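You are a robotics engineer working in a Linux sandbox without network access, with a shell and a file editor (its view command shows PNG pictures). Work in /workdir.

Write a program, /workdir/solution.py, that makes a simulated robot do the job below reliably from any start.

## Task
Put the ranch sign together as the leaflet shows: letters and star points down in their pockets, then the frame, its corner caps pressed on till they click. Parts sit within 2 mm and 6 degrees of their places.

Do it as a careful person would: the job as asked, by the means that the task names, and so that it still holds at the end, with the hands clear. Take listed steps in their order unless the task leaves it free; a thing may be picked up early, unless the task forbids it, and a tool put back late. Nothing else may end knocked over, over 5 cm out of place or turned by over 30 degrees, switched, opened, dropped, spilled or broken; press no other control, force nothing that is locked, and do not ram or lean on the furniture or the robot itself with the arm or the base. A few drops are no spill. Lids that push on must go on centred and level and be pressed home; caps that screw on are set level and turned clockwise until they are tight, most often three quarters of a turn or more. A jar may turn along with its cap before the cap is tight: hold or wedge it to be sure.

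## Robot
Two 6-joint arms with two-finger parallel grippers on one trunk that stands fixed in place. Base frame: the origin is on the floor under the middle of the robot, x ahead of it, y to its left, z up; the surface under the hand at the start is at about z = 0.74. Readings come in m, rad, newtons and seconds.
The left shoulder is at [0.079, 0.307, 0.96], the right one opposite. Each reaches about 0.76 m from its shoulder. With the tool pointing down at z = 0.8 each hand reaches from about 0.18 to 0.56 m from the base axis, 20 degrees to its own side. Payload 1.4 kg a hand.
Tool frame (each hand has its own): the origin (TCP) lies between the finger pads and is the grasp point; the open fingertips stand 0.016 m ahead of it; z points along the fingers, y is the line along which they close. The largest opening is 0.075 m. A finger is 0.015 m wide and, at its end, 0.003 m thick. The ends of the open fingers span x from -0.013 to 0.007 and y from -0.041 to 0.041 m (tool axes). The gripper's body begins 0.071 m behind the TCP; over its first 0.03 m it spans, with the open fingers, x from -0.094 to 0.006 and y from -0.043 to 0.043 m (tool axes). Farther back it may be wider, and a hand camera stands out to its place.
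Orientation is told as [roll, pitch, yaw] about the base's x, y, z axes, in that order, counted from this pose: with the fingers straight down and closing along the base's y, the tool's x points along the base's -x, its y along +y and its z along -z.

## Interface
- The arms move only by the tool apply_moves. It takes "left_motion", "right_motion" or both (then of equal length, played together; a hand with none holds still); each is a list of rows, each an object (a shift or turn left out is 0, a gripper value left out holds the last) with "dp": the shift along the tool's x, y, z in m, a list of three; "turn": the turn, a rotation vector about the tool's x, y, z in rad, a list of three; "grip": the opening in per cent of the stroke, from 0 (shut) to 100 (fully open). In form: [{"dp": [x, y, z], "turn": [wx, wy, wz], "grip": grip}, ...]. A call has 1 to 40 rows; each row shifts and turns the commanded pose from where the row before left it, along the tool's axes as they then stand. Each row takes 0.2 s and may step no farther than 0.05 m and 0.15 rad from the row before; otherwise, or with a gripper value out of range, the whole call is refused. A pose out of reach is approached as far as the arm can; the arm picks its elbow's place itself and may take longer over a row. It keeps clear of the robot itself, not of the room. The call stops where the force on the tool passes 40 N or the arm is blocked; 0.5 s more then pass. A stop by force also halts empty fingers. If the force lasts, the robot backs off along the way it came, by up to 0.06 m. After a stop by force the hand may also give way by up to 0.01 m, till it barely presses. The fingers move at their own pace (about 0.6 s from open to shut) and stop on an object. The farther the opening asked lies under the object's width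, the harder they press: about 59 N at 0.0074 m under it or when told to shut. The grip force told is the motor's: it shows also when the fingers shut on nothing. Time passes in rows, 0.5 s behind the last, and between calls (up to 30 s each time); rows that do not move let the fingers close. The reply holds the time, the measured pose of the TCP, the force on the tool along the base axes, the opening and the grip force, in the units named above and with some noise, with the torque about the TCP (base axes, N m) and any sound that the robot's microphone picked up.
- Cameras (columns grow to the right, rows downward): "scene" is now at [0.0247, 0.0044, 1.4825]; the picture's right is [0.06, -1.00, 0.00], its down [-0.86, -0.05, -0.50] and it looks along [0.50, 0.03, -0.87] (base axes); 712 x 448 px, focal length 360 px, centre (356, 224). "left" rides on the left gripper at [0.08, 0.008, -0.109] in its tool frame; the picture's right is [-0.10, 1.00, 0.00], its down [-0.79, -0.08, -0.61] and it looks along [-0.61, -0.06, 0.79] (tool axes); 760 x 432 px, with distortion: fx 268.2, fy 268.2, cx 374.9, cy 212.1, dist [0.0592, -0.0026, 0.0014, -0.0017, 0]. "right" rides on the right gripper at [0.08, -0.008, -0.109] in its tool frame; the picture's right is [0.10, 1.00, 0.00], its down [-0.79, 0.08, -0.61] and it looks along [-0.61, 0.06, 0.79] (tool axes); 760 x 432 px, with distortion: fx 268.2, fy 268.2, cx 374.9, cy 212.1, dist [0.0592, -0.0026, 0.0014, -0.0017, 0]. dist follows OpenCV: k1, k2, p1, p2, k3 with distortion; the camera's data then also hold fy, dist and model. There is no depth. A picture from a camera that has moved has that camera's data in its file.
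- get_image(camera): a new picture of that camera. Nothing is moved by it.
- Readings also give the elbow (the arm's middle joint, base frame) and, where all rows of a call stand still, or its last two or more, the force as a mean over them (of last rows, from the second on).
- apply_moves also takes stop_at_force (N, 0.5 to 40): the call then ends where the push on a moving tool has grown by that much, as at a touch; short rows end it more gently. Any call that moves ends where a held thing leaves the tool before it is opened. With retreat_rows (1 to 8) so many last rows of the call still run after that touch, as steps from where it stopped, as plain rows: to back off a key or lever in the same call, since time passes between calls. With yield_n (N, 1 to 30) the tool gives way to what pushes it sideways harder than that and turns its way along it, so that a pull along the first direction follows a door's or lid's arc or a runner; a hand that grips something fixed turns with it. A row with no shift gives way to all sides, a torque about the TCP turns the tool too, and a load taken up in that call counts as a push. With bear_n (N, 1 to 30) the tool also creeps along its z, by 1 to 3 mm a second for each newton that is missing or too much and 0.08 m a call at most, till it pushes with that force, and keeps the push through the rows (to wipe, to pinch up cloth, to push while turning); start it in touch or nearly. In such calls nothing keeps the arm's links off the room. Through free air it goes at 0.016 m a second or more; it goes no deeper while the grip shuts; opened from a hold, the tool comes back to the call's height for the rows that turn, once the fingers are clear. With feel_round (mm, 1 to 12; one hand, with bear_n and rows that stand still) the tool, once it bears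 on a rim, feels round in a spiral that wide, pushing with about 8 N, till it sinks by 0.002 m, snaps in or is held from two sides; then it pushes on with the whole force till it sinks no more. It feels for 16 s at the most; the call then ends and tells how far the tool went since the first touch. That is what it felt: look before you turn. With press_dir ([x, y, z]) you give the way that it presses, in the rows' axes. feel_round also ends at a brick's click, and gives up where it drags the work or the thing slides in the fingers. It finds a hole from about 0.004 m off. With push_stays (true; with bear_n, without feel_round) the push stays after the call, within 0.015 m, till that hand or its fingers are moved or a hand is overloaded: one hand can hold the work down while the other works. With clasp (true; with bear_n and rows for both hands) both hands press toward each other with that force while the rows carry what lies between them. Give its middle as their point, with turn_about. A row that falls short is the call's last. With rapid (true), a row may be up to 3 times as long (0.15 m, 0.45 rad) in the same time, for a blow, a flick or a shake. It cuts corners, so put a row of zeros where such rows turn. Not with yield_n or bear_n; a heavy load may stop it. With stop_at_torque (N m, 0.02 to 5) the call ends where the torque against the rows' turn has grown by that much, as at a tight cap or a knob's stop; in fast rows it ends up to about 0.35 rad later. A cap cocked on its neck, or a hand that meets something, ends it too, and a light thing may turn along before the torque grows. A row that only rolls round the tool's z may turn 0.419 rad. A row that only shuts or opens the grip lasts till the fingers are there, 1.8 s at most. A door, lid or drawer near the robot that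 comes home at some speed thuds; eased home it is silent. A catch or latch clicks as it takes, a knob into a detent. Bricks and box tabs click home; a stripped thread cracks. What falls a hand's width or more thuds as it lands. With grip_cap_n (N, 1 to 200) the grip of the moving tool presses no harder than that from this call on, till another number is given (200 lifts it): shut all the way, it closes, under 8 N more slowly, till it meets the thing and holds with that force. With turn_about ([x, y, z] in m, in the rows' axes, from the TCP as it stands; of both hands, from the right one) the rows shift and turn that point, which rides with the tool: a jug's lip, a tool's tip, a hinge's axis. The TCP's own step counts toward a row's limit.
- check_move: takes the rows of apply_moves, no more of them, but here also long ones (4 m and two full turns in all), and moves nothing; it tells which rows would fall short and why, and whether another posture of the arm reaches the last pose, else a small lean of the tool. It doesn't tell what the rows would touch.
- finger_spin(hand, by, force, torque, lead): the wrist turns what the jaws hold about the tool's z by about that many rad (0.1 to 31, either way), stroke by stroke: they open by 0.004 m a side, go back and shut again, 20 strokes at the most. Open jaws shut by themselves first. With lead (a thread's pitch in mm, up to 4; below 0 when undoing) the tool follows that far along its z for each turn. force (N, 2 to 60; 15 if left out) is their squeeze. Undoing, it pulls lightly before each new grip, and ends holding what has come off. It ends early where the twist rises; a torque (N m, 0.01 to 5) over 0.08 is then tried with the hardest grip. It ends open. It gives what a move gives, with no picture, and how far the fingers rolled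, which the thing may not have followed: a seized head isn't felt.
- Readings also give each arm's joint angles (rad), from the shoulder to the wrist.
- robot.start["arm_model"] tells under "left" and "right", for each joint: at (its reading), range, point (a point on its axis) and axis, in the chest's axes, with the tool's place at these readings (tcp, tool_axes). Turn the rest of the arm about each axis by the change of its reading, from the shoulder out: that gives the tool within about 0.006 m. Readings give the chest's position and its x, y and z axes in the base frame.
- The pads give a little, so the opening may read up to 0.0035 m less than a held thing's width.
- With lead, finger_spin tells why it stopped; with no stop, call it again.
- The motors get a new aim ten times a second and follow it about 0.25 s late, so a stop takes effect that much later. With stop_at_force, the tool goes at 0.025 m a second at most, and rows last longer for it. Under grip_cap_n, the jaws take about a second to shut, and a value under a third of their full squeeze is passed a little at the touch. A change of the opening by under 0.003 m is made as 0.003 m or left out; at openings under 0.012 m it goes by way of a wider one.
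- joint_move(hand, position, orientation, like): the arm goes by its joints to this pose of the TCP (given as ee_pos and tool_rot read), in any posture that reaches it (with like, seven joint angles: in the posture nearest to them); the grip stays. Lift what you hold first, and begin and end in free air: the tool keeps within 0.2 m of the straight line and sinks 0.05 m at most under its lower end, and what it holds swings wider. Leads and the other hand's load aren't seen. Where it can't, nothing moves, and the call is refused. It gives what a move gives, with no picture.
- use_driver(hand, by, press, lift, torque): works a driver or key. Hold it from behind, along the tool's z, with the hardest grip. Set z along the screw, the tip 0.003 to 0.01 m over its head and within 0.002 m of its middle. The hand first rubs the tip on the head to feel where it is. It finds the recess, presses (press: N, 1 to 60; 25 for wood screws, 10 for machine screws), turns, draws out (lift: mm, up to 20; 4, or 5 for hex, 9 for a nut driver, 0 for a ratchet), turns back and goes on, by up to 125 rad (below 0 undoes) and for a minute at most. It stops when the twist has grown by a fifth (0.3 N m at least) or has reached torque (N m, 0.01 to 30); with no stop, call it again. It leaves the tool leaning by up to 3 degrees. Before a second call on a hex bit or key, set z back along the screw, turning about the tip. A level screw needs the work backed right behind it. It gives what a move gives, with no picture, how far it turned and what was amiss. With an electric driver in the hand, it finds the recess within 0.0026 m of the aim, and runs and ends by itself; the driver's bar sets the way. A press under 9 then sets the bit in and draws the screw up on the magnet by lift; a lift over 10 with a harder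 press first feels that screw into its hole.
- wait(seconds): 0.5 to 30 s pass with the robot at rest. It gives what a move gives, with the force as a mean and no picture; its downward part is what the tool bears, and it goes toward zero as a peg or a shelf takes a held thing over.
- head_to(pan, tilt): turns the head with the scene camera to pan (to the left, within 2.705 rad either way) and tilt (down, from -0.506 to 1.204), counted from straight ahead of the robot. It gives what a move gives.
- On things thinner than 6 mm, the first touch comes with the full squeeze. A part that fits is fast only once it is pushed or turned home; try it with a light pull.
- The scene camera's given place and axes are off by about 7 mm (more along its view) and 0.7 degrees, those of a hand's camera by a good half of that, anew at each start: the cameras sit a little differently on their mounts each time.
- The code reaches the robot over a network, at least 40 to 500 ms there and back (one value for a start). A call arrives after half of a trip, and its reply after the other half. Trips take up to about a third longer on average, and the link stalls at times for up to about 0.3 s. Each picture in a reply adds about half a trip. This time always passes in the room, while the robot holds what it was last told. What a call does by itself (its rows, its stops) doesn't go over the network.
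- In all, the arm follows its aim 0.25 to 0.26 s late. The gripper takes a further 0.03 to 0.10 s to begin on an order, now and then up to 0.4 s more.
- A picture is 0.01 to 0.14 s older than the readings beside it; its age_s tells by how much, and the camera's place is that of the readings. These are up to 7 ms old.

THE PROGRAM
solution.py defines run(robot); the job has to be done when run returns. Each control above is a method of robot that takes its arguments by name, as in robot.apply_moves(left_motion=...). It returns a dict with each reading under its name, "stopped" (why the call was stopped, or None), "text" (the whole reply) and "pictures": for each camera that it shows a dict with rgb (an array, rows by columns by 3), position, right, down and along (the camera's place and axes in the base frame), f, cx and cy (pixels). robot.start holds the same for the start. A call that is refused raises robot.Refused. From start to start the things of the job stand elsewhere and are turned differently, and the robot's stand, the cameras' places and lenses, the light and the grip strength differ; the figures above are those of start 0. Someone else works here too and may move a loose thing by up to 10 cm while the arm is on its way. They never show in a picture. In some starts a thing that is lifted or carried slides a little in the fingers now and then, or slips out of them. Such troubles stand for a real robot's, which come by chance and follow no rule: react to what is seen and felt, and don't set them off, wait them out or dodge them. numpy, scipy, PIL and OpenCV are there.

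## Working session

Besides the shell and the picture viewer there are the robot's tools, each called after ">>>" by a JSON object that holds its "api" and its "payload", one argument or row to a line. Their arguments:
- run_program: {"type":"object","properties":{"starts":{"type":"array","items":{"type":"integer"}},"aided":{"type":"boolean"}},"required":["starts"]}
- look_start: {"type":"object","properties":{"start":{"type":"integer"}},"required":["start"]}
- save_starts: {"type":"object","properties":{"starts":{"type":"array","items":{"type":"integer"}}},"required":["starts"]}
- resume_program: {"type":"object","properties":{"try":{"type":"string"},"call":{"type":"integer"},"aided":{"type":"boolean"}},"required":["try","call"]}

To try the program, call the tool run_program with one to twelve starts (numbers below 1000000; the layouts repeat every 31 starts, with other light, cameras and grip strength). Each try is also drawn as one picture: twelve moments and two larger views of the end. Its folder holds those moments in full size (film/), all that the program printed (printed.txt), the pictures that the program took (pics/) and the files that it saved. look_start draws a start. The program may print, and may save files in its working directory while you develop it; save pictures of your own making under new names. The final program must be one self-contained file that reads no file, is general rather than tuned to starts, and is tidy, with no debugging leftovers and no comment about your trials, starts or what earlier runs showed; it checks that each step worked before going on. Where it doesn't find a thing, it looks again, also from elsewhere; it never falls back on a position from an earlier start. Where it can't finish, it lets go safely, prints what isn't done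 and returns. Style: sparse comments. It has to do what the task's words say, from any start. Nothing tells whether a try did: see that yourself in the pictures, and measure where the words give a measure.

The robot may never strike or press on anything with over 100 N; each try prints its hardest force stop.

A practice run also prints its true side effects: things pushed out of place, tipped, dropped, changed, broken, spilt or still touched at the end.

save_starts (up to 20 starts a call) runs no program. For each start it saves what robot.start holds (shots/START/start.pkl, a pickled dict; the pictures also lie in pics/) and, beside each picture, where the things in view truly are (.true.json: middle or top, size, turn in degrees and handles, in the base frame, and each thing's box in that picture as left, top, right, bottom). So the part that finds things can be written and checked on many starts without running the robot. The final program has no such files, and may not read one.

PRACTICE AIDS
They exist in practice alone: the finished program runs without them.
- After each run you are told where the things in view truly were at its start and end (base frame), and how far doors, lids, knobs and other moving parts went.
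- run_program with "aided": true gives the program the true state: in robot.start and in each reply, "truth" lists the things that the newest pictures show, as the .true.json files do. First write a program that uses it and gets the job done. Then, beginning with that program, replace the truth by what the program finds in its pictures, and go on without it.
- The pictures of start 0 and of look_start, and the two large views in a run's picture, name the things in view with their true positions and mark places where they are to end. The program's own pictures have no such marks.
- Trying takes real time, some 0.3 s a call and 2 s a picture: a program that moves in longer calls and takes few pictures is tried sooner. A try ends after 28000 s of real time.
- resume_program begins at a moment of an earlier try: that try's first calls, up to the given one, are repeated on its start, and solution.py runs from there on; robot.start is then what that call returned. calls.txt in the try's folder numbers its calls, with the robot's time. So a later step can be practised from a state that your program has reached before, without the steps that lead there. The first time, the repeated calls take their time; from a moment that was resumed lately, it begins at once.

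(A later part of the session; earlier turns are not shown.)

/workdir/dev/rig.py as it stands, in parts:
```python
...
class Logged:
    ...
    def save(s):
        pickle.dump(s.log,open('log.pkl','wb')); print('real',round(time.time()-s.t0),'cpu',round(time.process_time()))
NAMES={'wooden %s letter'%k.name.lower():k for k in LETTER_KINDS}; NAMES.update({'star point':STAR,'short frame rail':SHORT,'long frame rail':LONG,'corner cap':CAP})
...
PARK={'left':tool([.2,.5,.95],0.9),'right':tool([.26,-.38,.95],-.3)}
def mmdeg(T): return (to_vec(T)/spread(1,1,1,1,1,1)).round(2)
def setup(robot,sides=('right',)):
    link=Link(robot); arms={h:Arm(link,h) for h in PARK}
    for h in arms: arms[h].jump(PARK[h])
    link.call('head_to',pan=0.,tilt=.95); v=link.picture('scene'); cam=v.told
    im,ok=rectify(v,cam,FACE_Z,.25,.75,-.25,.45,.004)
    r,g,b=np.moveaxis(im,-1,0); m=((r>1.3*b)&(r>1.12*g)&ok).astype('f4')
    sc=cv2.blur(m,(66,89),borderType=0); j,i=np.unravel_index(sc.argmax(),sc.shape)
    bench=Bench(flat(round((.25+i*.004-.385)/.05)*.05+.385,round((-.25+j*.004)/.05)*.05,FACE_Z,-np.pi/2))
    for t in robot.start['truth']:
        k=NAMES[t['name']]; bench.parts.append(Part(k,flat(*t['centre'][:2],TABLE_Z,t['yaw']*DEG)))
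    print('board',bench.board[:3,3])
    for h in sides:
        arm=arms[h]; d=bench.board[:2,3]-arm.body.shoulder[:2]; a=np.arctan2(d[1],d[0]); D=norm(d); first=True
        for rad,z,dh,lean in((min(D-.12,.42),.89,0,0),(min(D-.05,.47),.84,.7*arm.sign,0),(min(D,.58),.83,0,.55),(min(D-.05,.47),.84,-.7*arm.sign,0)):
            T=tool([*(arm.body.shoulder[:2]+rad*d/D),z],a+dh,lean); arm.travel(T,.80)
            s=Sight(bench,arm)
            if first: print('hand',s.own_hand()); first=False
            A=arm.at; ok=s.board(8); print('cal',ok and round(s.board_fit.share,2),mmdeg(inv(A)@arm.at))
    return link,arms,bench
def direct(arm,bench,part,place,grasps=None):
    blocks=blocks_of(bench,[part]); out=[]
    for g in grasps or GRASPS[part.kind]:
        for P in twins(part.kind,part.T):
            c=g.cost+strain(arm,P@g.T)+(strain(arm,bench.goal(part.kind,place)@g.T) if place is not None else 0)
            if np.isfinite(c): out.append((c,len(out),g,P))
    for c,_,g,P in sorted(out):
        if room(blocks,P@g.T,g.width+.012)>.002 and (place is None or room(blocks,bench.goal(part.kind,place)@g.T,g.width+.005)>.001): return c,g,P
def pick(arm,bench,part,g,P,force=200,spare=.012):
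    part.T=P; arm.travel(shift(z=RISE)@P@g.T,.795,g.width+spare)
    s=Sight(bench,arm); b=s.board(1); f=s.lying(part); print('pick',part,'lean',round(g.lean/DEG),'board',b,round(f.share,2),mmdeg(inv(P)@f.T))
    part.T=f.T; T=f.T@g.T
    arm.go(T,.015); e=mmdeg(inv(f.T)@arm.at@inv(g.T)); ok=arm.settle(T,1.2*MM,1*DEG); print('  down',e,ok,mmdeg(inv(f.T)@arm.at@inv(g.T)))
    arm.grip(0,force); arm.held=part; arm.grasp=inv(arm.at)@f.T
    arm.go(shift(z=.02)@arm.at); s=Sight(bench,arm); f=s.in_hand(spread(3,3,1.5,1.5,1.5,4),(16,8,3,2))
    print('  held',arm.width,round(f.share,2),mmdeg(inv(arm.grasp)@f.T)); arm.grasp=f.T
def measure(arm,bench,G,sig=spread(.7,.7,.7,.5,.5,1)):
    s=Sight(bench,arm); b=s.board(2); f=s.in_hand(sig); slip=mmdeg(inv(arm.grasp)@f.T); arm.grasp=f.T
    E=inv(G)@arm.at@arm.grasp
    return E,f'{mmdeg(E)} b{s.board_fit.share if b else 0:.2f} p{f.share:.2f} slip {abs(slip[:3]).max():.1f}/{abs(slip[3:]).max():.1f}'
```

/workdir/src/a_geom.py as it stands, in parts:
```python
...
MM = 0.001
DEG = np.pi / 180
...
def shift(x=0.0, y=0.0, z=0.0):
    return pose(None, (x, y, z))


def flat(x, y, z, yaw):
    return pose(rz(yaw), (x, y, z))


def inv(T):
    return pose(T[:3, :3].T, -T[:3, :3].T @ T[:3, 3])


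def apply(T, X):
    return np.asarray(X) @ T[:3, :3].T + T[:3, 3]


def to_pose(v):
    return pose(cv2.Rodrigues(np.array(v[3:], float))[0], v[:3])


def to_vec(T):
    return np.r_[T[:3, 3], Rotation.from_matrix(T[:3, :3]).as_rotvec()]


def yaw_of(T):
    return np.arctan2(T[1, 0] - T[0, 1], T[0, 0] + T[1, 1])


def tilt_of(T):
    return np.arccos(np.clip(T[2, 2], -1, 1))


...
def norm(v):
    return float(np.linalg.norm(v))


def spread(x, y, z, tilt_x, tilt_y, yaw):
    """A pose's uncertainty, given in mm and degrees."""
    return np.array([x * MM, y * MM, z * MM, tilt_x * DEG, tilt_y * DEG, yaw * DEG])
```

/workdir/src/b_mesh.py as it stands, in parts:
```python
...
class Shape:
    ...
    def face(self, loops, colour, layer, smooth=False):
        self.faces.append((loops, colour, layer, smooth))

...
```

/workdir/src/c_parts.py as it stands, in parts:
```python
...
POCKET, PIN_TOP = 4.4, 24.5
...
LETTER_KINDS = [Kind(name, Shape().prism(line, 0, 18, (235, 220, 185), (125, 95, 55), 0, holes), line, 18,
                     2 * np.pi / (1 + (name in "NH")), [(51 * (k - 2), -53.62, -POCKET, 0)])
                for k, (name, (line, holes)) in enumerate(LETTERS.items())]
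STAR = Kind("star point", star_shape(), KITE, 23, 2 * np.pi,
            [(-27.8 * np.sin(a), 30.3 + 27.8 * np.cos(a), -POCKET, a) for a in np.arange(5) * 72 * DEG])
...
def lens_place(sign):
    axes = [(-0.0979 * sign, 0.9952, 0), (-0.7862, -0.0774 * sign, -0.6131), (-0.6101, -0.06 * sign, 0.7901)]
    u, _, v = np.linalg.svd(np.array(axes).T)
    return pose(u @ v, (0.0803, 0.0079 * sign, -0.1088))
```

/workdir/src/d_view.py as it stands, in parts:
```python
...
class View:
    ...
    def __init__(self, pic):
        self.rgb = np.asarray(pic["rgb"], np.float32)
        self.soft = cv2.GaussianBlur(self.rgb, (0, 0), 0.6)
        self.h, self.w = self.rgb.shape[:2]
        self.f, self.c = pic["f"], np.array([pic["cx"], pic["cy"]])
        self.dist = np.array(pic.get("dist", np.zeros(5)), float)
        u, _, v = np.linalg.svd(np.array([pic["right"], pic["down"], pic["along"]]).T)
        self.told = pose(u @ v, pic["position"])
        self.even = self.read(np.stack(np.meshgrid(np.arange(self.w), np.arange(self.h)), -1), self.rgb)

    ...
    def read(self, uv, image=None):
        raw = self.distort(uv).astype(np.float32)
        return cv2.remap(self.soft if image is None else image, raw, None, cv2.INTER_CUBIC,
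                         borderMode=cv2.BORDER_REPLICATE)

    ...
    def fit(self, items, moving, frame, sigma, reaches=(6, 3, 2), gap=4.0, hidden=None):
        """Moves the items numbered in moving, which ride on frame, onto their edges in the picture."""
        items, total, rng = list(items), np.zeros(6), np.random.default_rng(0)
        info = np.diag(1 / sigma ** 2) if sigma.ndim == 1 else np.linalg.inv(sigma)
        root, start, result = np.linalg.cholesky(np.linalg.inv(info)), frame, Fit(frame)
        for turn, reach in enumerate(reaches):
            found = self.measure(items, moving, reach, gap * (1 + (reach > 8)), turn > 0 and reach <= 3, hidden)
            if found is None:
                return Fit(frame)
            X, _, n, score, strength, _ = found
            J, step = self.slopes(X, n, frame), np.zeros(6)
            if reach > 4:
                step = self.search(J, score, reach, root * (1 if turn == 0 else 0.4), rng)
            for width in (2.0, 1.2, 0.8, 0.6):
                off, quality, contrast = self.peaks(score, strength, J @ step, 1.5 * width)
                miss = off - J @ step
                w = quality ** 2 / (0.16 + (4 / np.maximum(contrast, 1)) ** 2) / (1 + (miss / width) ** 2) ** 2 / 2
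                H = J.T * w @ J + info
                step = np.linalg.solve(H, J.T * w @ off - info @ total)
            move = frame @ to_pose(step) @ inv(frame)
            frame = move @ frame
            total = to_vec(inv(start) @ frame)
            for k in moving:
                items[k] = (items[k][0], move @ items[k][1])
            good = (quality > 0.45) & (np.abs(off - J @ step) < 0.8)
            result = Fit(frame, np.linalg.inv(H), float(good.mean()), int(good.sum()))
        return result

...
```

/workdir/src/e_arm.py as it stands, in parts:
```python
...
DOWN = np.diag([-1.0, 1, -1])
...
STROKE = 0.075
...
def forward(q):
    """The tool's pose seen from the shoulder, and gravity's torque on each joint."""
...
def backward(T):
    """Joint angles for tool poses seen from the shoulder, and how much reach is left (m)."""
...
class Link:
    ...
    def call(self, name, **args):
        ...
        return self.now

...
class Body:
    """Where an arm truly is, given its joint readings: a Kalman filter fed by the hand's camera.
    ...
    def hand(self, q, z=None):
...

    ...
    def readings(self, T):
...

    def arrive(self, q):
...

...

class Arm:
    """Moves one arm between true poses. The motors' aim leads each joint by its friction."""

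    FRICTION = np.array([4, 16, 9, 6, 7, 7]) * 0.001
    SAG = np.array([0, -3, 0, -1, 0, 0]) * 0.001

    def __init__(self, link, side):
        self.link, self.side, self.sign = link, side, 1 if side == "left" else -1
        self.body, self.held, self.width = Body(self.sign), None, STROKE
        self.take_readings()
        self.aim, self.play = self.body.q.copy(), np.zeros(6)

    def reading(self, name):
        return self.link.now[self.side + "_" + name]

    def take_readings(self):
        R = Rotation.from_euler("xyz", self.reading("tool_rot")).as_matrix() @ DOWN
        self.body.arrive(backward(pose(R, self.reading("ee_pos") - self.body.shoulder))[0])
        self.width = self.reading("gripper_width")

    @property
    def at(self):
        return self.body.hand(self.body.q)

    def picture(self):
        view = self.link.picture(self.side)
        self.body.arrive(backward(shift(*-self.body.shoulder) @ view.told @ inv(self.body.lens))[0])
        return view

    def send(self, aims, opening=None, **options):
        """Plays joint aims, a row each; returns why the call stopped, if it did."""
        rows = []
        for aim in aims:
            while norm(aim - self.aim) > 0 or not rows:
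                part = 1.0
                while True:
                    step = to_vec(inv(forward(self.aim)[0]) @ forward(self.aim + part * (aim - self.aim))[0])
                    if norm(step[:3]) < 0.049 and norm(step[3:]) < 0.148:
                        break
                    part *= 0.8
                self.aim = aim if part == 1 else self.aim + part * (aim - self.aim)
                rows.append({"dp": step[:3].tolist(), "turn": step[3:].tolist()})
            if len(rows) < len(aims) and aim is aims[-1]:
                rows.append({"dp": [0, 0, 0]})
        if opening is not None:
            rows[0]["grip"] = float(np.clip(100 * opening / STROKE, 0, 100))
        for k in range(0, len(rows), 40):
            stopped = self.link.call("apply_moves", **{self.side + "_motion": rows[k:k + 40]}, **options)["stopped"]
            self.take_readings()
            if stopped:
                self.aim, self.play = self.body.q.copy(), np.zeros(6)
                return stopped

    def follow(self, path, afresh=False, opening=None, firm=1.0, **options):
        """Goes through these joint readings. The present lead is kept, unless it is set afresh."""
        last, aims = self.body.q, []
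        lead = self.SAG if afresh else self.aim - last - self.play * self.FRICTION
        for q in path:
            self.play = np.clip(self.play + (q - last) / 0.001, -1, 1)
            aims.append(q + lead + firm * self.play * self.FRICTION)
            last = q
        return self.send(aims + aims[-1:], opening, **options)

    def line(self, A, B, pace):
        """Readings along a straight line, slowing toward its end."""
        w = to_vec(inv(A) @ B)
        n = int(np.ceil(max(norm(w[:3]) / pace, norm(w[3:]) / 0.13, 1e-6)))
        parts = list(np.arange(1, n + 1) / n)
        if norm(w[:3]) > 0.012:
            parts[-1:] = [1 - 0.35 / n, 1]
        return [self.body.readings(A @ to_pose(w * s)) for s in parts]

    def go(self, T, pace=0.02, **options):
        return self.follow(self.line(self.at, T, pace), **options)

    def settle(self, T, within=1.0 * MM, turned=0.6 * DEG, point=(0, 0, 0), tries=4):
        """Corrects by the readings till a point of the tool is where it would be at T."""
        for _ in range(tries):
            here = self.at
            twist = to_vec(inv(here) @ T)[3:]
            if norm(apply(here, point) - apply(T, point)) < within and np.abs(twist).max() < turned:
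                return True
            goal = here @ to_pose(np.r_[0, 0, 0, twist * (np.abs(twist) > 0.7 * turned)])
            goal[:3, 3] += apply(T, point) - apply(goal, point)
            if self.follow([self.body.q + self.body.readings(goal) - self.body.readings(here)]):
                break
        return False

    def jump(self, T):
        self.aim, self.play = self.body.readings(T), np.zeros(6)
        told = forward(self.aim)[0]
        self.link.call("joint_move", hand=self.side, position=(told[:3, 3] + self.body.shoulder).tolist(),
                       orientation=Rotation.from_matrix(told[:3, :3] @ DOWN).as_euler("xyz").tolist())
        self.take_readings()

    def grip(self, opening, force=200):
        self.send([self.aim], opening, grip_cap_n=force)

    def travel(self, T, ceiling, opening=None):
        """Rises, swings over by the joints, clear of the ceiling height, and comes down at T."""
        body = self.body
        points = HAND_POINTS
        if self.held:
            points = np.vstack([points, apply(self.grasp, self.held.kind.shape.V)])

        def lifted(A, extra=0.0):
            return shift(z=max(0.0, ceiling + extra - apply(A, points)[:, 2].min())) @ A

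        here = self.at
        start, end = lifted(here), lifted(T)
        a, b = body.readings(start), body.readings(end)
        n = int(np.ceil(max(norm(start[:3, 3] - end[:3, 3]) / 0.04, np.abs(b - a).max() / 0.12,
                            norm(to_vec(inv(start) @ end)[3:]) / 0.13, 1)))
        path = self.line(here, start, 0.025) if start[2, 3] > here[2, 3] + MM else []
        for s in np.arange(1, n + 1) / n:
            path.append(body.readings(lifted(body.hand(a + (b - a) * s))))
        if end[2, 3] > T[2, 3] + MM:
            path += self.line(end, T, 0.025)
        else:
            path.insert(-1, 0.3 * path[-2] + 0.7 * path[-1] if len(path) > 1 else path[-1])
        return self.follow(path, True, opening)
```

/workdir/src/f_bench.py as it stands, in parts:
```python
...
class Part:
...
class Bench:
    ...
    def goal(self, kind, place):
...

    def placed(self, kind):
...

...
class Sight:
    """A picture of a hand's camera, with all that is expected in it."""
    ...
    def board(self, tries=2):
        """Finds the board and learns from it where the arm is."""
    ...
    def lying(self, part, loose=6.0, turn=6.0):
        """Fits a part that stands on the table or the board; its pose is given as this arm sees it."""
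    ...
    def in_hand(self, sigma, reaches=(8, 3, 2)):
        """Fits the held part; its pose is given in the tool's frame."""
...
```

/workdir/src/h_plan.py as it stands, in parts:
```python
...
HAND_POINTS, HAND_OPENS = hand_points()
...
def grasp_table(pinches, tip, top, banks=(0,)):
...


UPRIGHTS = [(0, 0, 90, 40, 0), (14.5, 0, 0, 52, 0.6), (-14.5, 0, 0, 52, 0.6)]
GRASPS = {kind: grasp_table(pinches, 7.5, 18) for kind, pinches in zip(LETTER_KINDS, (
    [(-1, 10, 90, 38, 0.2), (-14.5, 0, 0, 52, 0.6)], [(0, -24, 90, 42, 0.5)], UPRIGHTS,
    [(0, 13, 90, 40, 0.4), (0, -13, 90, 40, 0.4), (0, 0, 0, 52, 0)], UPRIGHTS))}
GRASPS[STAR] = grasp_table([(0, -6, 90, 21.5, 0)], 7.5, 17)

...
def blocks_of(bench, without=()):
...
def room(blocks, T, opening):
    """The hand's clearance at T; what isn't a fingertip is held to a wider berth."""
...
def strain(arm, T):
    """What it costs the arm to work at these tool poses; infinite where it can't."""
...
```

View /workdir/view/a.png

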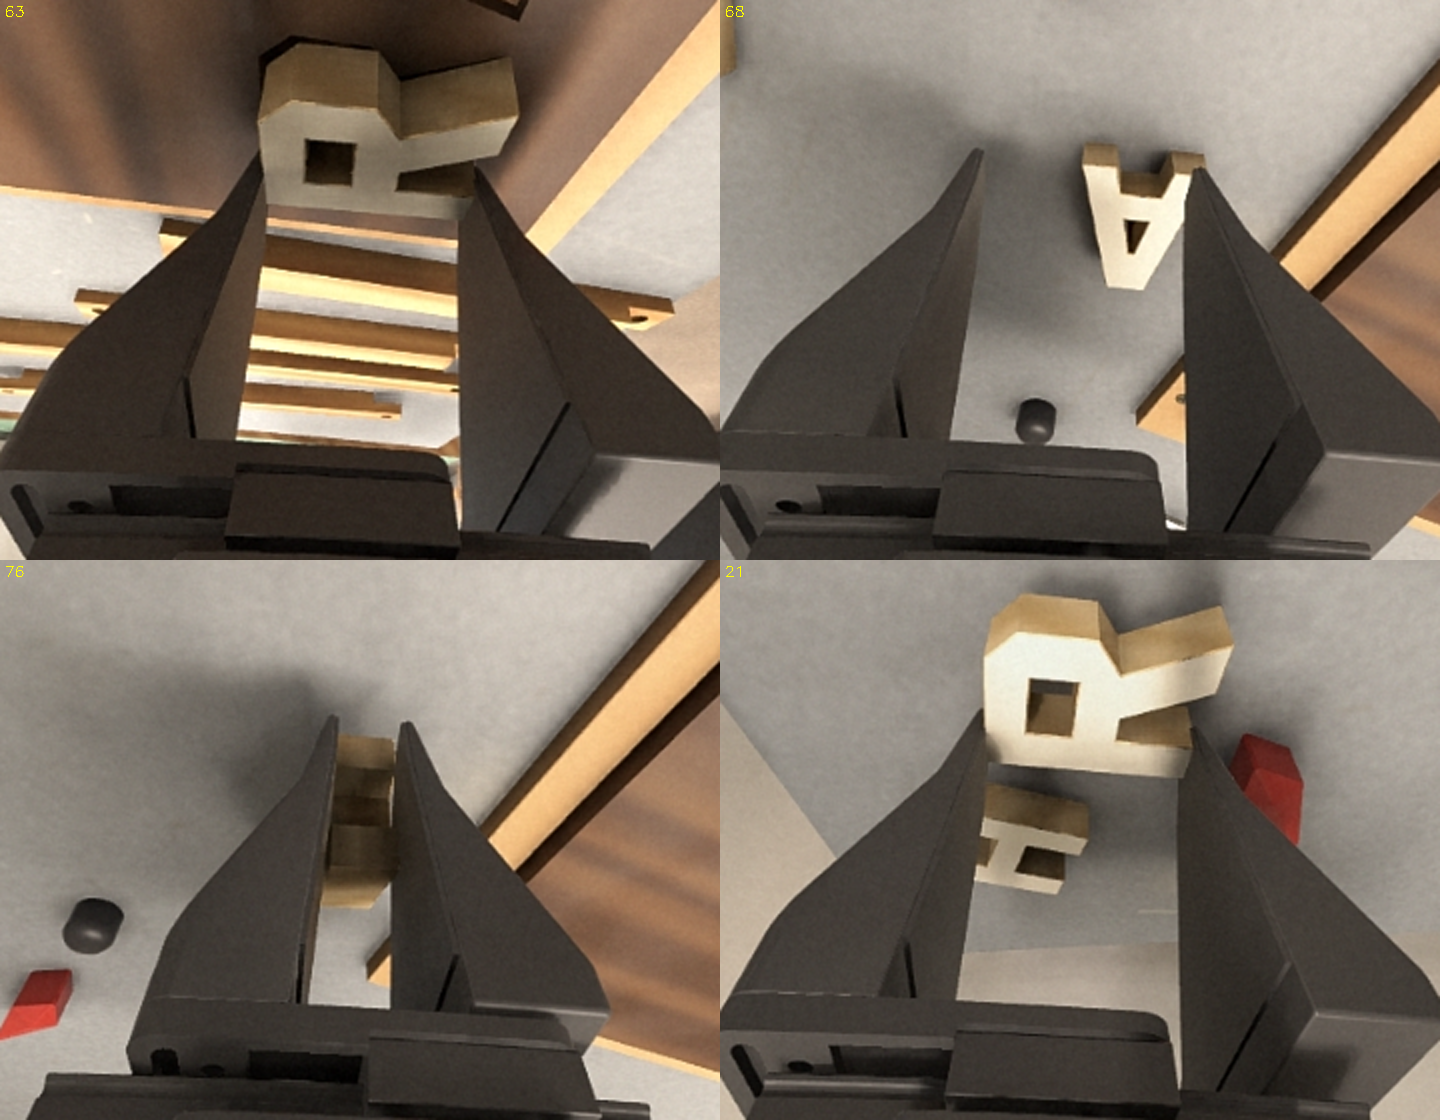

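```bash
cd /workdir; python - <<'E'
import re
s=open('src/a_geom.py').read()
s=s.replace('''def yaw_of(T):''','''def tidy(T):
    u, _, v = np.linalg.svd(T[:3, :3])
    return pose(u @ v, T[:3, 3])


def between(A, B, part):
    return A @ to_pose(part * to_vec(inv(A) @ B))


def yaw_of(T):''')
open('src/a_geom.py','w').write(s)
s=open('src/d_view.py').read()
s=s.replace('''        u, _, v = np.linalg.svd(np.array([pic["right"], pic["down"], pic["along"]]).T)
        self.told = pose(u @ v, pic["position"])''','''        self.told = tidy(pose(np.array([pic["right"], pic["down"], pic["along"]]).T, pic["position"]))''')
s=s.replace('''        items, total, rng = list(items), np.zeros(6), np.random.default_rng(0)
''','''        items, total, rng, frame = list(items), np.zeros(6), np.random.default_rng(0), tidy(frame)
''')
s=s.replace('''            frame = move @ frame
''','''            frame = tidy(move @ frame)
''')
open('src/d_view.py','w').write(s)
s=open('src/c_parts.py').read()
s=s.replace('''    u, _, v = np.linalg.svd(np.array(axes).T)
    return pose(u @ v, (0.0803, 0.0079 * sign, -0.1088))''','''    return tidy(pose(np.array(axes).T, (0.0803, 0.0079 * sign, -0.1088)))''')
open('src/c_parts.py','w').write(s)
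s=open('src/e_arm.py').read()
i=s.index('class Arm:')
s=s[:i]+'''class Arm:
    """Moves one arm between true poses. The motors' aim leads each joint by its friction and its load."""

    FRICTION = np.array([4.5, 16, 7, 5, 7, 8]) * 0.001
    SAG = np.array([0, -2, -2.5, 0.7, 0, 0]) * 0.001
    STIFFNESS = np.array([80.0, 80, 80, 10, 10, 10])

    def __init__(self, link, side):
        self.link, self.side, self.sign = link, side, 1 if side == "left" else -1
        self.body, self.held, self.grasp = Body(self.sign), None, None
        self.take_readings()
        self.rest()

    def rest(self):
        self.aim, self.goal, self.play = self.body.q, self.body.q, np.zeros(6)

    def reading(self, name):
        return self.link.now[self.side + "_" + name]

    def take_readings(self):
        R = Rotation.from_euler("xyz", self.reading("tool_rot")).as_matrix() @ DOWN
        self.body.arrive(backward(pose(R, self.reading("ee_pos") - self.body.shoulder))[0])
        self.width = self.reading("gripper_width")

    @property
    def at(self):
        return self.body.hand(self.body.q)

    def picture(self):
        view = self.link.picture(self.side)
        self.body.arrive(backward(shift(*-self.body.shoulder) @ view.told @ inv(self.body.lens))[0])
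        return view

    def send(self, aims, opening=None, **options):
        """Plays joint aims, a row each; returns why the call stopped, if it did."""
        rows = []
        for aim in aims:
            A, B = forward(self.aim)[0], forward(aim)[0]
            step = to_vec(inv(A) @ B)
            n = int(max(norm(step[:3]) / 0.049, norm(step[3:]) / 0.148)) + 1
            poses = [between(A, B, k / n) for k in range(n + 1)]
            for step in (to_vec(inv(P) @ Q) for P, Q in zip(poses, poses[1:])):
                rows.append({"dp": step[:3].tolist(), "turn": step[3:].tolist()})
            self.aim = aim
        if opening is not None:
            rows[0]["grip"] = float(np.clip(100 * opening / STROKE, 0, 100))
        for k in range(0, len(rows), 40):
            stopped = self.link.call("apply_moves", **{self.side + "_motion": rows[k:k + 40]}, **options)["stopped"]
            self.take_readings()
            if stopped:
                self.rest()
                return stopped

    def follow(self, path, loads=None, opening=None, **options):
        """Goes through these joint readings, with these torques to spare for what the hand pushes on."""
        aims = []
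        for q, load in zip(path, np.zeros(len(path)) if loads is None else loads):
            self.play, self.goal = np.clip(self.play + (q - self.goal) / 0.001, -1, 1), q
            aims.append(q + self.SAG + self.play * self.FRICTION + load / self.STIFFNESS)
        return self.send(aims + aims[-1:], opening, **options)

    def line(self, A, B, pace):
        """Readings along a straight line, slowing toward its end."""
        w = to_vec(inv(A) @ B)
        n = int(np.ceil(max(norm(w[:3]) / pace, norm(w[3:]) / 0.13, 1e-6)))
        parts = list(np.arange(1, n + 1) / n)
        if norm(w[:3]) > 0.008:
            parts[-1:] = [1 - 0.35 / n, 1]
        return [self.body.readings(between(A, B, s)) for s in parts]

    def go(self, T, pace=0.015, **options):
        return self.follow(self.line(self.at, T, pace), **options)

    def work(self, steps, **options):
        """Plays steps of (rows, the tool's pose, a force to push with, the point of the tool that pushes)."""
        path, loads, last, before = [], [], self.body.hand(self.goal), np.zeros(6)
        for rows, T, force, point in steps:
            q = self.body.readings(T)
            moves = np.array([apply(self.body.hand(q + d), point) for d in 1e-5 * np.eye(6)])
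            load = (moves - apply(self.body.hand(q), point)) @ force / 1e-5
            for s in np.arange(1, rows + 1) / rows:
                path.append(self.body.readings(between(last, T, s)))
                loads.append(before + s * (load - before))
            last, before = T, load
        return self.follow(path, loads, **options)

    def jump(self, T):
        self.aim = self.goal = self.body.readings(T)
        told, self.play = forward(self.aim)[0], np.zeros(6)
        self.link.call("joint_move", hand=self.side, position=(told[:3, 3] + self.body.shoulder).tolist(),
                       orientation=Rotation.from_matrix(told[:3, :3] @ DOWN).as_euler("xyz").tolist())
        self.take_readings()

    def grip(self, opening, force=200):
        self.send([self.aim], opening, grip_cap_n=force)

    def travel(self, T, ceiling, opening=None):
        """Rises, swings over by the joints, clear of the ceiling height, and comes down at T."""
        body = self.body
        points = HAND_POINTS
        if self.held:
            points = np.vstack([points, apply(self.grasp, self.held.kind.shape.V)])

        def lifted(A):
            return shift(z=max(0.0, ceiling - apply(A, points)[:, 2].min())) @ A

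        here = self.at
        start, end = lifted(here), lifted(T)
        a, b = body.readings(start), body.readings(end)
        n = int(np.ceil(max(norm(start[:3, 3] - end[:3, 3]) / 0.04, np.abs(b - a).max() / 0.12,
                            norm(to_vec(inv(start) @ end)[3:]) / 0.13, 1)))
        path = self.line(here, start, 0.025) if start[2, 3] > here[2, 3] + MM else []
        for s in np.r_[np.arange(1, n) / n, 1 - 0.35 / n, 1]:
            path.append(body.readings(lifted(body.hand(a + (b - a) * s))))
        if end[2, 3] > T[2, 3] + MM:
            path += self.line(end, T, 0.02)
        return self.follow(path, None, opening)
'''
open('src/e_arm.py','w').write(s)
s=open('src/h_plan.py').read()
s=s.replace("[(0, -24, 90, 42, 0.5)], UPRIGHTS,","[(-s * 1.9, -19.8, 90 + s * 15.1, 40.5, 0.3) for s in (-1, 1)], UPRIGHTS,")
s=s.replace("grasp_table([(0, -6, 90, 21.5, 0)], 7.5, 17)","grasp_table([(-s * 1.5, -3.5, 90 + s * 17.7, 20.8, 0) for s in (-1, 1)], 9, 17)")
s+='''

class Entry:
    """A way into a pocket: tilted, one corner first, which then slides against its walls (mm and degrees).

    The part rises from that corner steeply in the direction across, and gently in the direction along.
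    """

    def __init__(self, corner, across, along, steep=10, gentle=4, off=3.5):
        self.corner, self.across, self.along = (np.array([*v, 0.0]) for v in (np.array(corner) * MM, across, along))
        slope = (steep * self.across + gentle * self.along) * DEG
        self.tilt, self.off = np.array([slope[1], -slope[0], 0]), off * MM

    def pose(self, across, along, height, tilt, yaw=0.0):
        """The part's pose in its place's frame; height is the corner's, above the board's face."""
        spot = self.corner + self.off * (across * self.across + along * self.along) + (0, 0, (POCKET + height) * MM)
        return to_pose(np.r_[spot, tilt * self.tilt + (0, 0, yaw * DEG)]) @ shift(*-self.corner)


def corners(x, y, sides=(-1, 1)):
    return [((a * x, b * y), (-a, 0), (0, -b)) for a in sides for b in (-1, 1)]


ENTRIES = dict(zip(LETTER_KINDS, (
    corners(20, 26, (-1,)) + [((18, 19), (-1, 0), (0, -1))],
    [((a * x, y), (-0.966 * a, -0.26), (-0.26 * a * b, 0.966 * b)) for a in (-1, 1) for x, y, b in ((21, -26, 1), (7, 26, -1))],
    corners(20, 26), corners(20, 18), corners(20, 26))))
ENTRIES[STAR] = [((0, -23), (0, 1), (0, 0)), ((0, 23), (0, -1), (0, 0)), ((10.9, -8.2), (-1, 0), (0, 0)), ((-10.9, -8.2), (1, 0), (0, 0))]
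'''
open('src/h_plan.py','w').write(s)
E
python - <<'E'
import numpy as np
# star and A grasp centres: vertex and its foot on the opposite side
for v,a,b in (((-10.9,-8.25),(10.9,-8.25),(0.9,23.1)),((-21,-26),(21,-26),(7,26))):
    v,a,b=map(np.array,(v,a,b)); d=(b-a)/np.linalg.norm(b-a); f=a+d*((v-a)@d); print((v+f)/2,np.linalg.norm(v-f),np.degrees(np.arctan2(d[1],d[0])),d)
E
```

```text
[-1.00662851 -5.09421962] 20.768991235847682 107.69160463749836 [-0.30389347  0.95270602]
[ -1.41931034 -20.72827586] 40.55586185786813 105.06848815949222 [-0.25997347  0.96561576]
```

```bash
cd /workdir; python - <<'E'
s=open('dev/rig.py').read()
i=s.index("    for t in robot.start['truth']:"); j=s.index("    print('board'")
s=s[:i]+'''    seen=[]
    for t in list(robot.start['truth'])+list(robot.log[-1]['reply'].get('truth',[])):
        if t['name'] in NAMES and not any(norm(np.array(t['centre'])-c)<.01 for c in seen):
            seen.append(np.array(t['centre'])); bench.parts.append(Part(NAMES[t['name']],flat(*t['centre'][:2],TABLE_Z,t['yaw']*DEG)))
'''+s[j:]
i=s.index("def pick(")
s=s[:i]+'''def pick(arm,bench,part,g,P,force=200,spare=.012):
    part.T=P; arm.travel(shift(z=RISE)@P@g.T,.795,g.width+spare)
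    s=Sight(bench,arm); b=s.board(1); f=s.lying(part)
    if f.share<.45: f=s.lying(part,14,12)
    o=f'pick {part} {arm.side} lean {g.lean/DEG:.0f} w {g.width*1e3:.0f} b {b} {f.share:.2f} {mmdeg(inv(P)@f.T)[[0,1,5]]}'
    if f.share<.45: print(o,'LOST'); return False
    part.T=f.T; T=f.T@g.T
    arm.go(T,.015); e=mmdeg(inv(f.T)@arm.at@inv(g.T))
    arm.grip(0,force); arm.held=part; arm.grasp=tidy(inv(arm.at)@f.T)
    arm.go(shift(z=.02)@arm.at); s=Sight(bench,arm); f=s.in_hand(spread(3,3,1.5,1.5,1.5,4),(16,8,3,2))
    print(o,'down',e[:3],'held',arm.width,round(f.share,2),mmdeg(inv(arm.grasp)@f.T)); arm.grasp=f.T
    return True
def measure(arm,bench,G,sig=spread(.7,.7,.7,.7,1.5,1)):
    s=Sight(bench,arm); b=s.board(2); f=s.in_hand(sig)
    if f.share<.5: f=max(f,s.in_hand(spread(3,3,3,5,5,5),(16,8,3,2)),key=lambda f:f.share)
    slip=mmdeg(inv(arm.grasp)@f.T); arm.grasp=f.T
    E=inv(G)@arm.at@arm.grasp
    return E,f'{mmdeg(E).round(1)} b{s.board_fit.share if b else 0:.2f} p{f.share:.2f} slip {abs(slip[:3]).max():.1f}/{abs(slip[3:]).max():.1f}'
'''
s=s.replace("def mmdeg(T): return (to_vec(T)/spread(1,1,1,1,1,1)).round(2)","def mmdeg(T): return (to_vec(T)/spread(1,1,1,1,1,1)).round(1)")
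open('dev/rig.py','w').write(s)
E
cat > solution.py <<'E'
import sys; sys.path.insert(0,'/workdir/dev')
from rig import *
def run(robot):
    g=Logged(robot); out=sys.stdout; sys.stdout=open('out.txt','w')
    try: job(g)
    finally: g.save(); sys.stdout.close(); sys.stdout=out
def job(robot):
    rng=np.random.default_rng(int(os.getcwd().split('start')[-1]))
    link,arms,bench=setup(robot); arm=arms['right']
    for part in sorted(bench.parts,key=lambda p:rng.random()):
        if part.kind not in ENTRIES or link.now['clock']>520: continue
        d=None
        for place in rng.permutation(len(part.kind.places)):
            if place not in bench.placed(part.kind) and d is None: d=direct(arm,bench,part,place); at=place
        if d is None: continue
        c,g,P=d
        if not pick(arm,bench,part,g,P): continue
        G=bench.goal(part.kind,at); blocks=blocks_of(bench,[part]); good=False
        for rep in range(5):
            opts=[(k,e) for k,e in enumerate(Entry(*a) for a in ENTRIES[part.kind]) if np.isfinite(strain(arm,G@e.pose(1,1,-2,1)@inv(arm.grasp))) and room(blocks,G@e.pose(0,0,-4,1)@inv(arm.grasp),arm.width)>0]
            if not opts: print('no entry'); break
            k,e=opts[rng.integers(len(opts))]
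            T=G@e.pose(1,1,14,1)@inv(arm.grasp)
            if rep==0: arm.travel(T,.795)
            else: arm.go(G@shift(z=.014)@inv(arm.grasp),.01); arm.go(T)
            robot.tag='hover'; E,s=measure(arm,bench,G@e.pose(1,1,14,1)); print(' hover',len(robot.log),s)
            back=inv(arm.grasp); corner=apply(arm.grasp,e.corner); mid=arm.grasp[:3,3]; R=G[:3,:3]; side=np.cross(e.across,(0,0,1))
            def step(rows,state,fa,fl,fz,point=corner,fs=0): return rows,G@e.pose(*state)@back,R@(-fa*e.across-fl*e.along+fs*side+(0,0,-fz)),point
            flat_=(0,0,-POCKET,0)
            phases=[[step(5,(1,1,-1,1),0,0,0),step(2,(1,1,-1.2,1),0,0,2.5)],
                    [step(4,(0,1,-2.5,1),3,.5,2.5)],[step(4,(0,0,-4,1),1.5,3.5,3)],
                    [step(5,(0,0,-POCKET,.4),2,2,4),step(3,flat_,0,0,5,mid)],
                    [step(2,flat_+(y,),a,0,6,mid,b) for y,a,b in((2,-2.5,0),(-2,0,2.5),(-2,2.5,0),(2,0,-2.5))]+[step(3,flat_,0,0,1,mid)]]
            o=[]; last=None
            for ph in phases:
                st=arm.work(([(1,)+last[1:]] if last else [])+ph) if last is None else work_on(arm,last,ph); last=ph[-1]
                X=apply(inv(G)@arm.at@arm.grasp,e.corner)-e.corner; o.append('(%.1f %.1f %.1f)'%(X@e.across*1e3,X@(e.along if e.along.any() else side)*1e3,X[2]*1e3))
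                if st: break
            robot.tag='seated'; z,Pc=arm.body.z.copy(),arm.body.P.copy(); arm.body.P[21:,21:]+=np.diag(spread(1,1,1,.3,.3,.3)**2)
            E,s=measure(arm,bench,G); good=E[2,3]<1.5*MM and tilt_of(E)<3*DEG
            print('  TRY',part,k,'OK' if good else 'FAIL',*o,s)
            arm.body.z,arm.body.P=z,Pc
            if rep>=2 and good: break
        arm.grip(g.width+.005); part.T=G if good else arm.at@arm.grasp; part.place=at if good else None; arm.held=None
        arm.go(shift(z=.04)@arm.at)
        s=Sight(bench,arm); b=s.board(2); f=s.lying(part,2,2); print('  left',round(f.share,2),mmdeg(inv(G)@f.T))
def work_on(arm,last,ph):
    f=arm.follow
    arm.follow=lambda path,loads,**o:f(path[1:],loads[1:],**o)
    try: return arm.work([(1,)+last[1:]]+ph)
    finally: del arm.follow
E
```

```text
(no output)
```

>>> {"api": "run_program", "payload": {
  "starts": [4,24,3,13],
  "aided": true
}}

```text
start 4: the program ran to its end; ended at 568 s after 284 calls; force stops 0; side effects: ranch cap3 on the floor; picture: runs/012_start4/film.png
truly, at the start (base frame, m): wooden r letter middle [0.269, -0.348, 0.749], turned 151.0 degrees; wooden a letter middle [0.413, -0.239, 0.749], turned -121.0 degrees; wooden n letter middle [0.472, -0.329, 0.749], turned -98.0 degrees; wooden c letter middle [0.215, 0.017, 0.749], turned -126.0 degrees; wooden h letter middle [0.264, -0.436, 0.749], turned 36.0 degrees; star point middle [0.231, -0.191, 0.751], turned 19.0 degrees; star point middle [0.599, -0.331, 0.751], turned 28.0 degrees; star point middle [0.299, -0.186, 0.751], turned 167.0 degrees; star point middle [0.371, -0.371, 0.751], turned 23.0 degrees; star point middle [0.486, -0.189, 0.751], turned -79.0 degrees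; short frame rail middle [0.315, 0.286, 0.748], turned 6.0 degrees; long frame rail middle [0.389, 0.387, 0.748], turned 1.0 degrees; short frame rail middle [0.396, 0.538, 0.748], turned -171.0 degrees; long frame rail middle [0.37, 0.443, 0.748], turned -3.0 degrees; corner cap middle [0.397, -0.174, 0.748], turned -173.0 degrees; corner cap middle [0.298, -0.269, 0.748], turned 117.0 degrees
truly, at the end (base frame, m): wooden r letter middle [0.269, -0.348, 0.749], turned 151.0 degrees; wooden a letter middle [0.331, 0.1, 0.762], turned -90.0 degrees; wooden n letter middle [0.472, -0.329, 0.749], turned -98.0 degrees; wooden c letter middle [0.215, 0.017, 0.749], turned -126.0 degrees; wooden h letter middle [0.33, -0.053, 0.762], turned 90.0 degrees; star point middle [0.423, 0.077, 0.764], turned -17.0 degrees; star point middle [0.619, -0.339, 0.751], turned 78.0 degrees; star point middle [0.391, 0.066, 0.764], turned 55.0 degrees; star point middle [0.375, -0.527, 0.748], turned 119.0 degrees; star point middle [0.419, 0.009, 0.766], turned 149.0 degrees; short frame rail middle [0.315, 0.286, 0.748], turned 6.0 degrees; long frame rail middle [0.389, 0.387, 0.748], turned 1.0 degrees; short frame rail middle [0.396, 0.538, 0.748], turned -171.0 degrees; long frame rail middle [0.37, 0.443, 0.748], turned -3.0 degrees; corner cap middle [0.397, -0.174, 0.748], turned -173.0 degrees; corner cap middle [0.298, -0.269, 0.748], turned 117.0 degrees

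start 24: the program ran to its end; ended at 474 s after 293 calls; force stops 0; side effects: none; picture: runs/012_start24/film.png
truly, at the start (base frame, m): wooden r letter middle [0.29, -0.453, 0.749], turned 78.0 degrees; wooden a letter middle [0.41, -0.236, 0.749], turned -71.0 degrees; wooden n letter middle [0.395, -0.405, 0.749], turned 97.0 degrees; wooden c letter middle [0.227, -0.319, 0.749], turned 155.0 degrees; wooden h letter middle [0.25, -0.539, 0.749], turned -115.0 degrees; star point middle [0.599, -0.313, 0.751], turned -116.0 degrees; star point middle [0.347, -0.522, 0.751], turned -155.0 degrees; star point middle [0.325, -0.285, 0.751], turned -105.0 degrees; star point middle [0.219, -0.147, 0.751], turned 145.0 degrees; star point middle [0.311, -0.347, 0.751], turned -173.0 degrees; short frame rail middle [0.289, 0.219, 0.748], turned 175.0 degrees; long frame rail middle [0.385, 0.352, 0.748], turned 1.0 degrees; short frame rail middle [0.346, 0.298, 0.748], turned -1.0 degrees; long frame rail middle [0.414, 0.459, 0.748], turned 5.0 degrees; corner cap middle [0.533, -0.298, 0.748], turned 154.0 degrees; corner cap middle [0.549, -0.049, 0.748], turned 112.0 degrees
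truly, at the end (base frame, m): wooden r letter middle [0.332, 0.102, 0.762], turned -90.0 degrees; wooden a letter middle [0.332, 0.051, 0.762], turned -90.0 degrees; wooden n letter middle [0.332, 0.0, 0.762], turned 90.0 degrees; wooden c letter middle [0.227, -0.319, 0.749], turned 155.0 degrees; wooden h letter middle [0.332, -0.102, 0.762], turned -90.0 degrees; star point middle [0.425, 0.027, 0.764], turned -17.0 degrees; star point middle [0.427, -0.027, 0.766], turned -158.0 degrees; star point middle [0.219, -0.147, 0.751], turned 145.0 degrees; star point middle [0.392, -0.017, 0.764], turned 126.0 degrees; short frame rail middle [0.289, 0.219, 0.748], turned 175.0 degrees; long frame rail middle [0.385, 0.352, 0.748], turned 1.0 degrees; short frame rail middle [0.346, 0.298, 0.748], turned -1.0 degrees; long frame rail middle [0.414, 0.459, 0.748], turned 5.0 degrees; corner cap middle [0.533, -0.298, 0.748], turned 154.0 degrees; corner cap middle [0.549, -0.049, 0.748], turned 112.0 degrees; corner cap middle [0.544, -0.223, 0.748], turned 143.0 degrees

start 3: the program ran to its end; ended at 469 s after 270 calls; force stops 0; side effects: none; picture: runs/012_start3/film.png
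truly, at the start (base frame, m): wooden r letter middle [0.292, -0.487, 0.749], turned 48.0 degrees; wooden a letter middle [0.5, -0.335, 0.749], turned -173.0 degrees; wooden n letter middle [0.287, -0.35, 0.749], turned 87.0 degrees; wooden c letter middle [0.263, -0.093, 0.749], turned -55.0 degrees; wooden h letter middle [0.399, -0.21, 0.749], turned 86.0 degrees; star point middle [0.365, -0.398, 0.751], turned 55.0 degrees; star point middle [0.278, -0.263, 0.751], turned 104.0 degrees; star point middle [0.708, -0.373, 0.751], turned -14.0 degrees; star point middle [0.566, -0.458, 0.751], turned 102.0 degrees; star point middle [0.425, -0.441, 0.751], turned 174.0 degrees; short frame rail middle [0.367, 0.231, 0.748], turned 168.0 degrees; long frame rail middle [0.506, 0.359, 0.748], turned 8.0 degrees; short frame rail middle [0.42, 0.293, 0.748], turned 1.0 degrees; long frame rail middle [0.441, 0.489, 0.748], turned -160.0 degrees; corner cap middle [0.48, -0.402, 0.748], turned -107.0 degrees; corner cap middle [0.507, -0.215, 0.748], turned 90.0 degrees
truly, at the end (base frame, m): wooden r letter middle [0.382, 0.101, 0.762], turned -90.0 degrees; wooden a letter middle [0.382, 0.05, 0.762], turned -90.0 degrees; wooden n letter middle [0.382, -0.001, 0.762], turned 90.0 degrees; wooden c letter middle [0.382, -0.052, 0.762], turned -90.0 degrees; wooden h letter middle [0.381, -0.103, 0.762], turned -90.0 degrees; star point middle [0.474, -0.028, 0.764], turned -162.0 degrees; star point middle [0.278, -0.263, 0.751], turned 104.0 degrees; star point middle [0.708, -0.373, 0.751], turned -14.0 degrees; star point middle [0.566, -0.458, 0.751], turned 102.0 degrees; star point middle [0.443, 0.016, 0.764], turned 54.0 degrees; short frame rail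 middle [0.367, 0.231, 0.748], turned 168.0 degrees; long frame rail middle [0.506, 0.359, 0.748], turned 8.0 degrees; short frame rail middle [0.42, 0.293, 0.748], turned 1.0 degrees; long frame rail middle [0.441, 0.489, 0.748], turned -160.0 degrees; corner cap middle [0.48, -0.402, 0.748], turned -107.0 degrees; corner cap middle [0.507, -0.215, 0.748], turned 90.0 degrees

start 13: the program ran to its end; ended at 494 s after 248 calls; force stops 0; side effects: none; picture: runs/012_start13/film.png
truly, at the start (base frame, m): wooden r letter middle [0.236, -0.293, 0.749], turned 59.0 degrees; wooden a letter middle [0.329, -0.245, 0.749], turned -71.0 degrees; wooden n letter middle [0.347, -0.432, 0.749], turned -73.0 degrees; wooden c letter middle [0.502, -0.392, 0.749], turned 34.0 degrees; wooden h letter middle [0.226, -0.416, 0.749], turned 179.0 degrees; star point middle [0.583, -0.411, 0.751], turned 113.0 degrees; star point middle [0.259, -0.2, 0.751], turned -22.0 degrees; star point middle [0.204, -0.085, 0.751], turned 47.0 degrees; star point middle [0.548, -0.24, 0.751], turned 171.0 degrees; star point middle [0.496, -0.173, 0.751], turned 62.0 degrees; short frame rail middle [0.374, 0.279, 0.748], turned 177.0 degrees; long frame rail middle [0.448, 0.428, 0.748], turned 4.0 degrees; short frame rail middle [0.473, 0.349, 0.748], turned -4.0 degrees; long frame rail middle [0.513, 0.538, 0.748], turned -20.0 degrees; corner cap middle [0.389, -0.193, 0.748], turned 16.0 degrees; corner cap middle [0.305, -0.343, 0.748], turned -99.0 degrees
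truly, at the end (base frame, m): wooden r letter middle [0.236, -0.293, 0.749], turned 59.0 degrees; wooden a letter middle [0.331, 0.1, 0.762], turned -90.0 degrees; wooden n letter middle [0.331, 0.049, 0.762], turned -90.0 degrees; wooden c letter middle [0.502, -0.392, 0.749], turned 34.0 degrees; wooden h letter middle [0.332, -0.053, 0.762], turned -91.0 degrees; star point middle [0.393, 0.065, 0.767], turned 58.0 degrees; star point middle [0.425, 0.076, 0.764], turned -18.0 degrees; star point middle [0.204, -0.085, 0.751], turned 47.0 degrees; star point middle [0.425, 0.022, 0.764], turned -163.0 degrees; star point middle [0.607, -0.156, 0.751], turned -3.0 degrees; short frame rail middle [0.374, 0.279, 0.748], turned 177.0 degrees; long frame rail middle [0.448, 0.428, 0.748], turned 4.0 degrees; short frame rail middle [0.473, 0.349, 0.748], turned -4.0 degrees; long frame rail middle [0.513, 0.538, 0.748], turned -20.0 degrees; corner cap middle [0.389, -0.193, 0.748], turned 16.0 degrees; corner cap middle [0.305, -0.343, 0.748], turned -99.0 degrees
```

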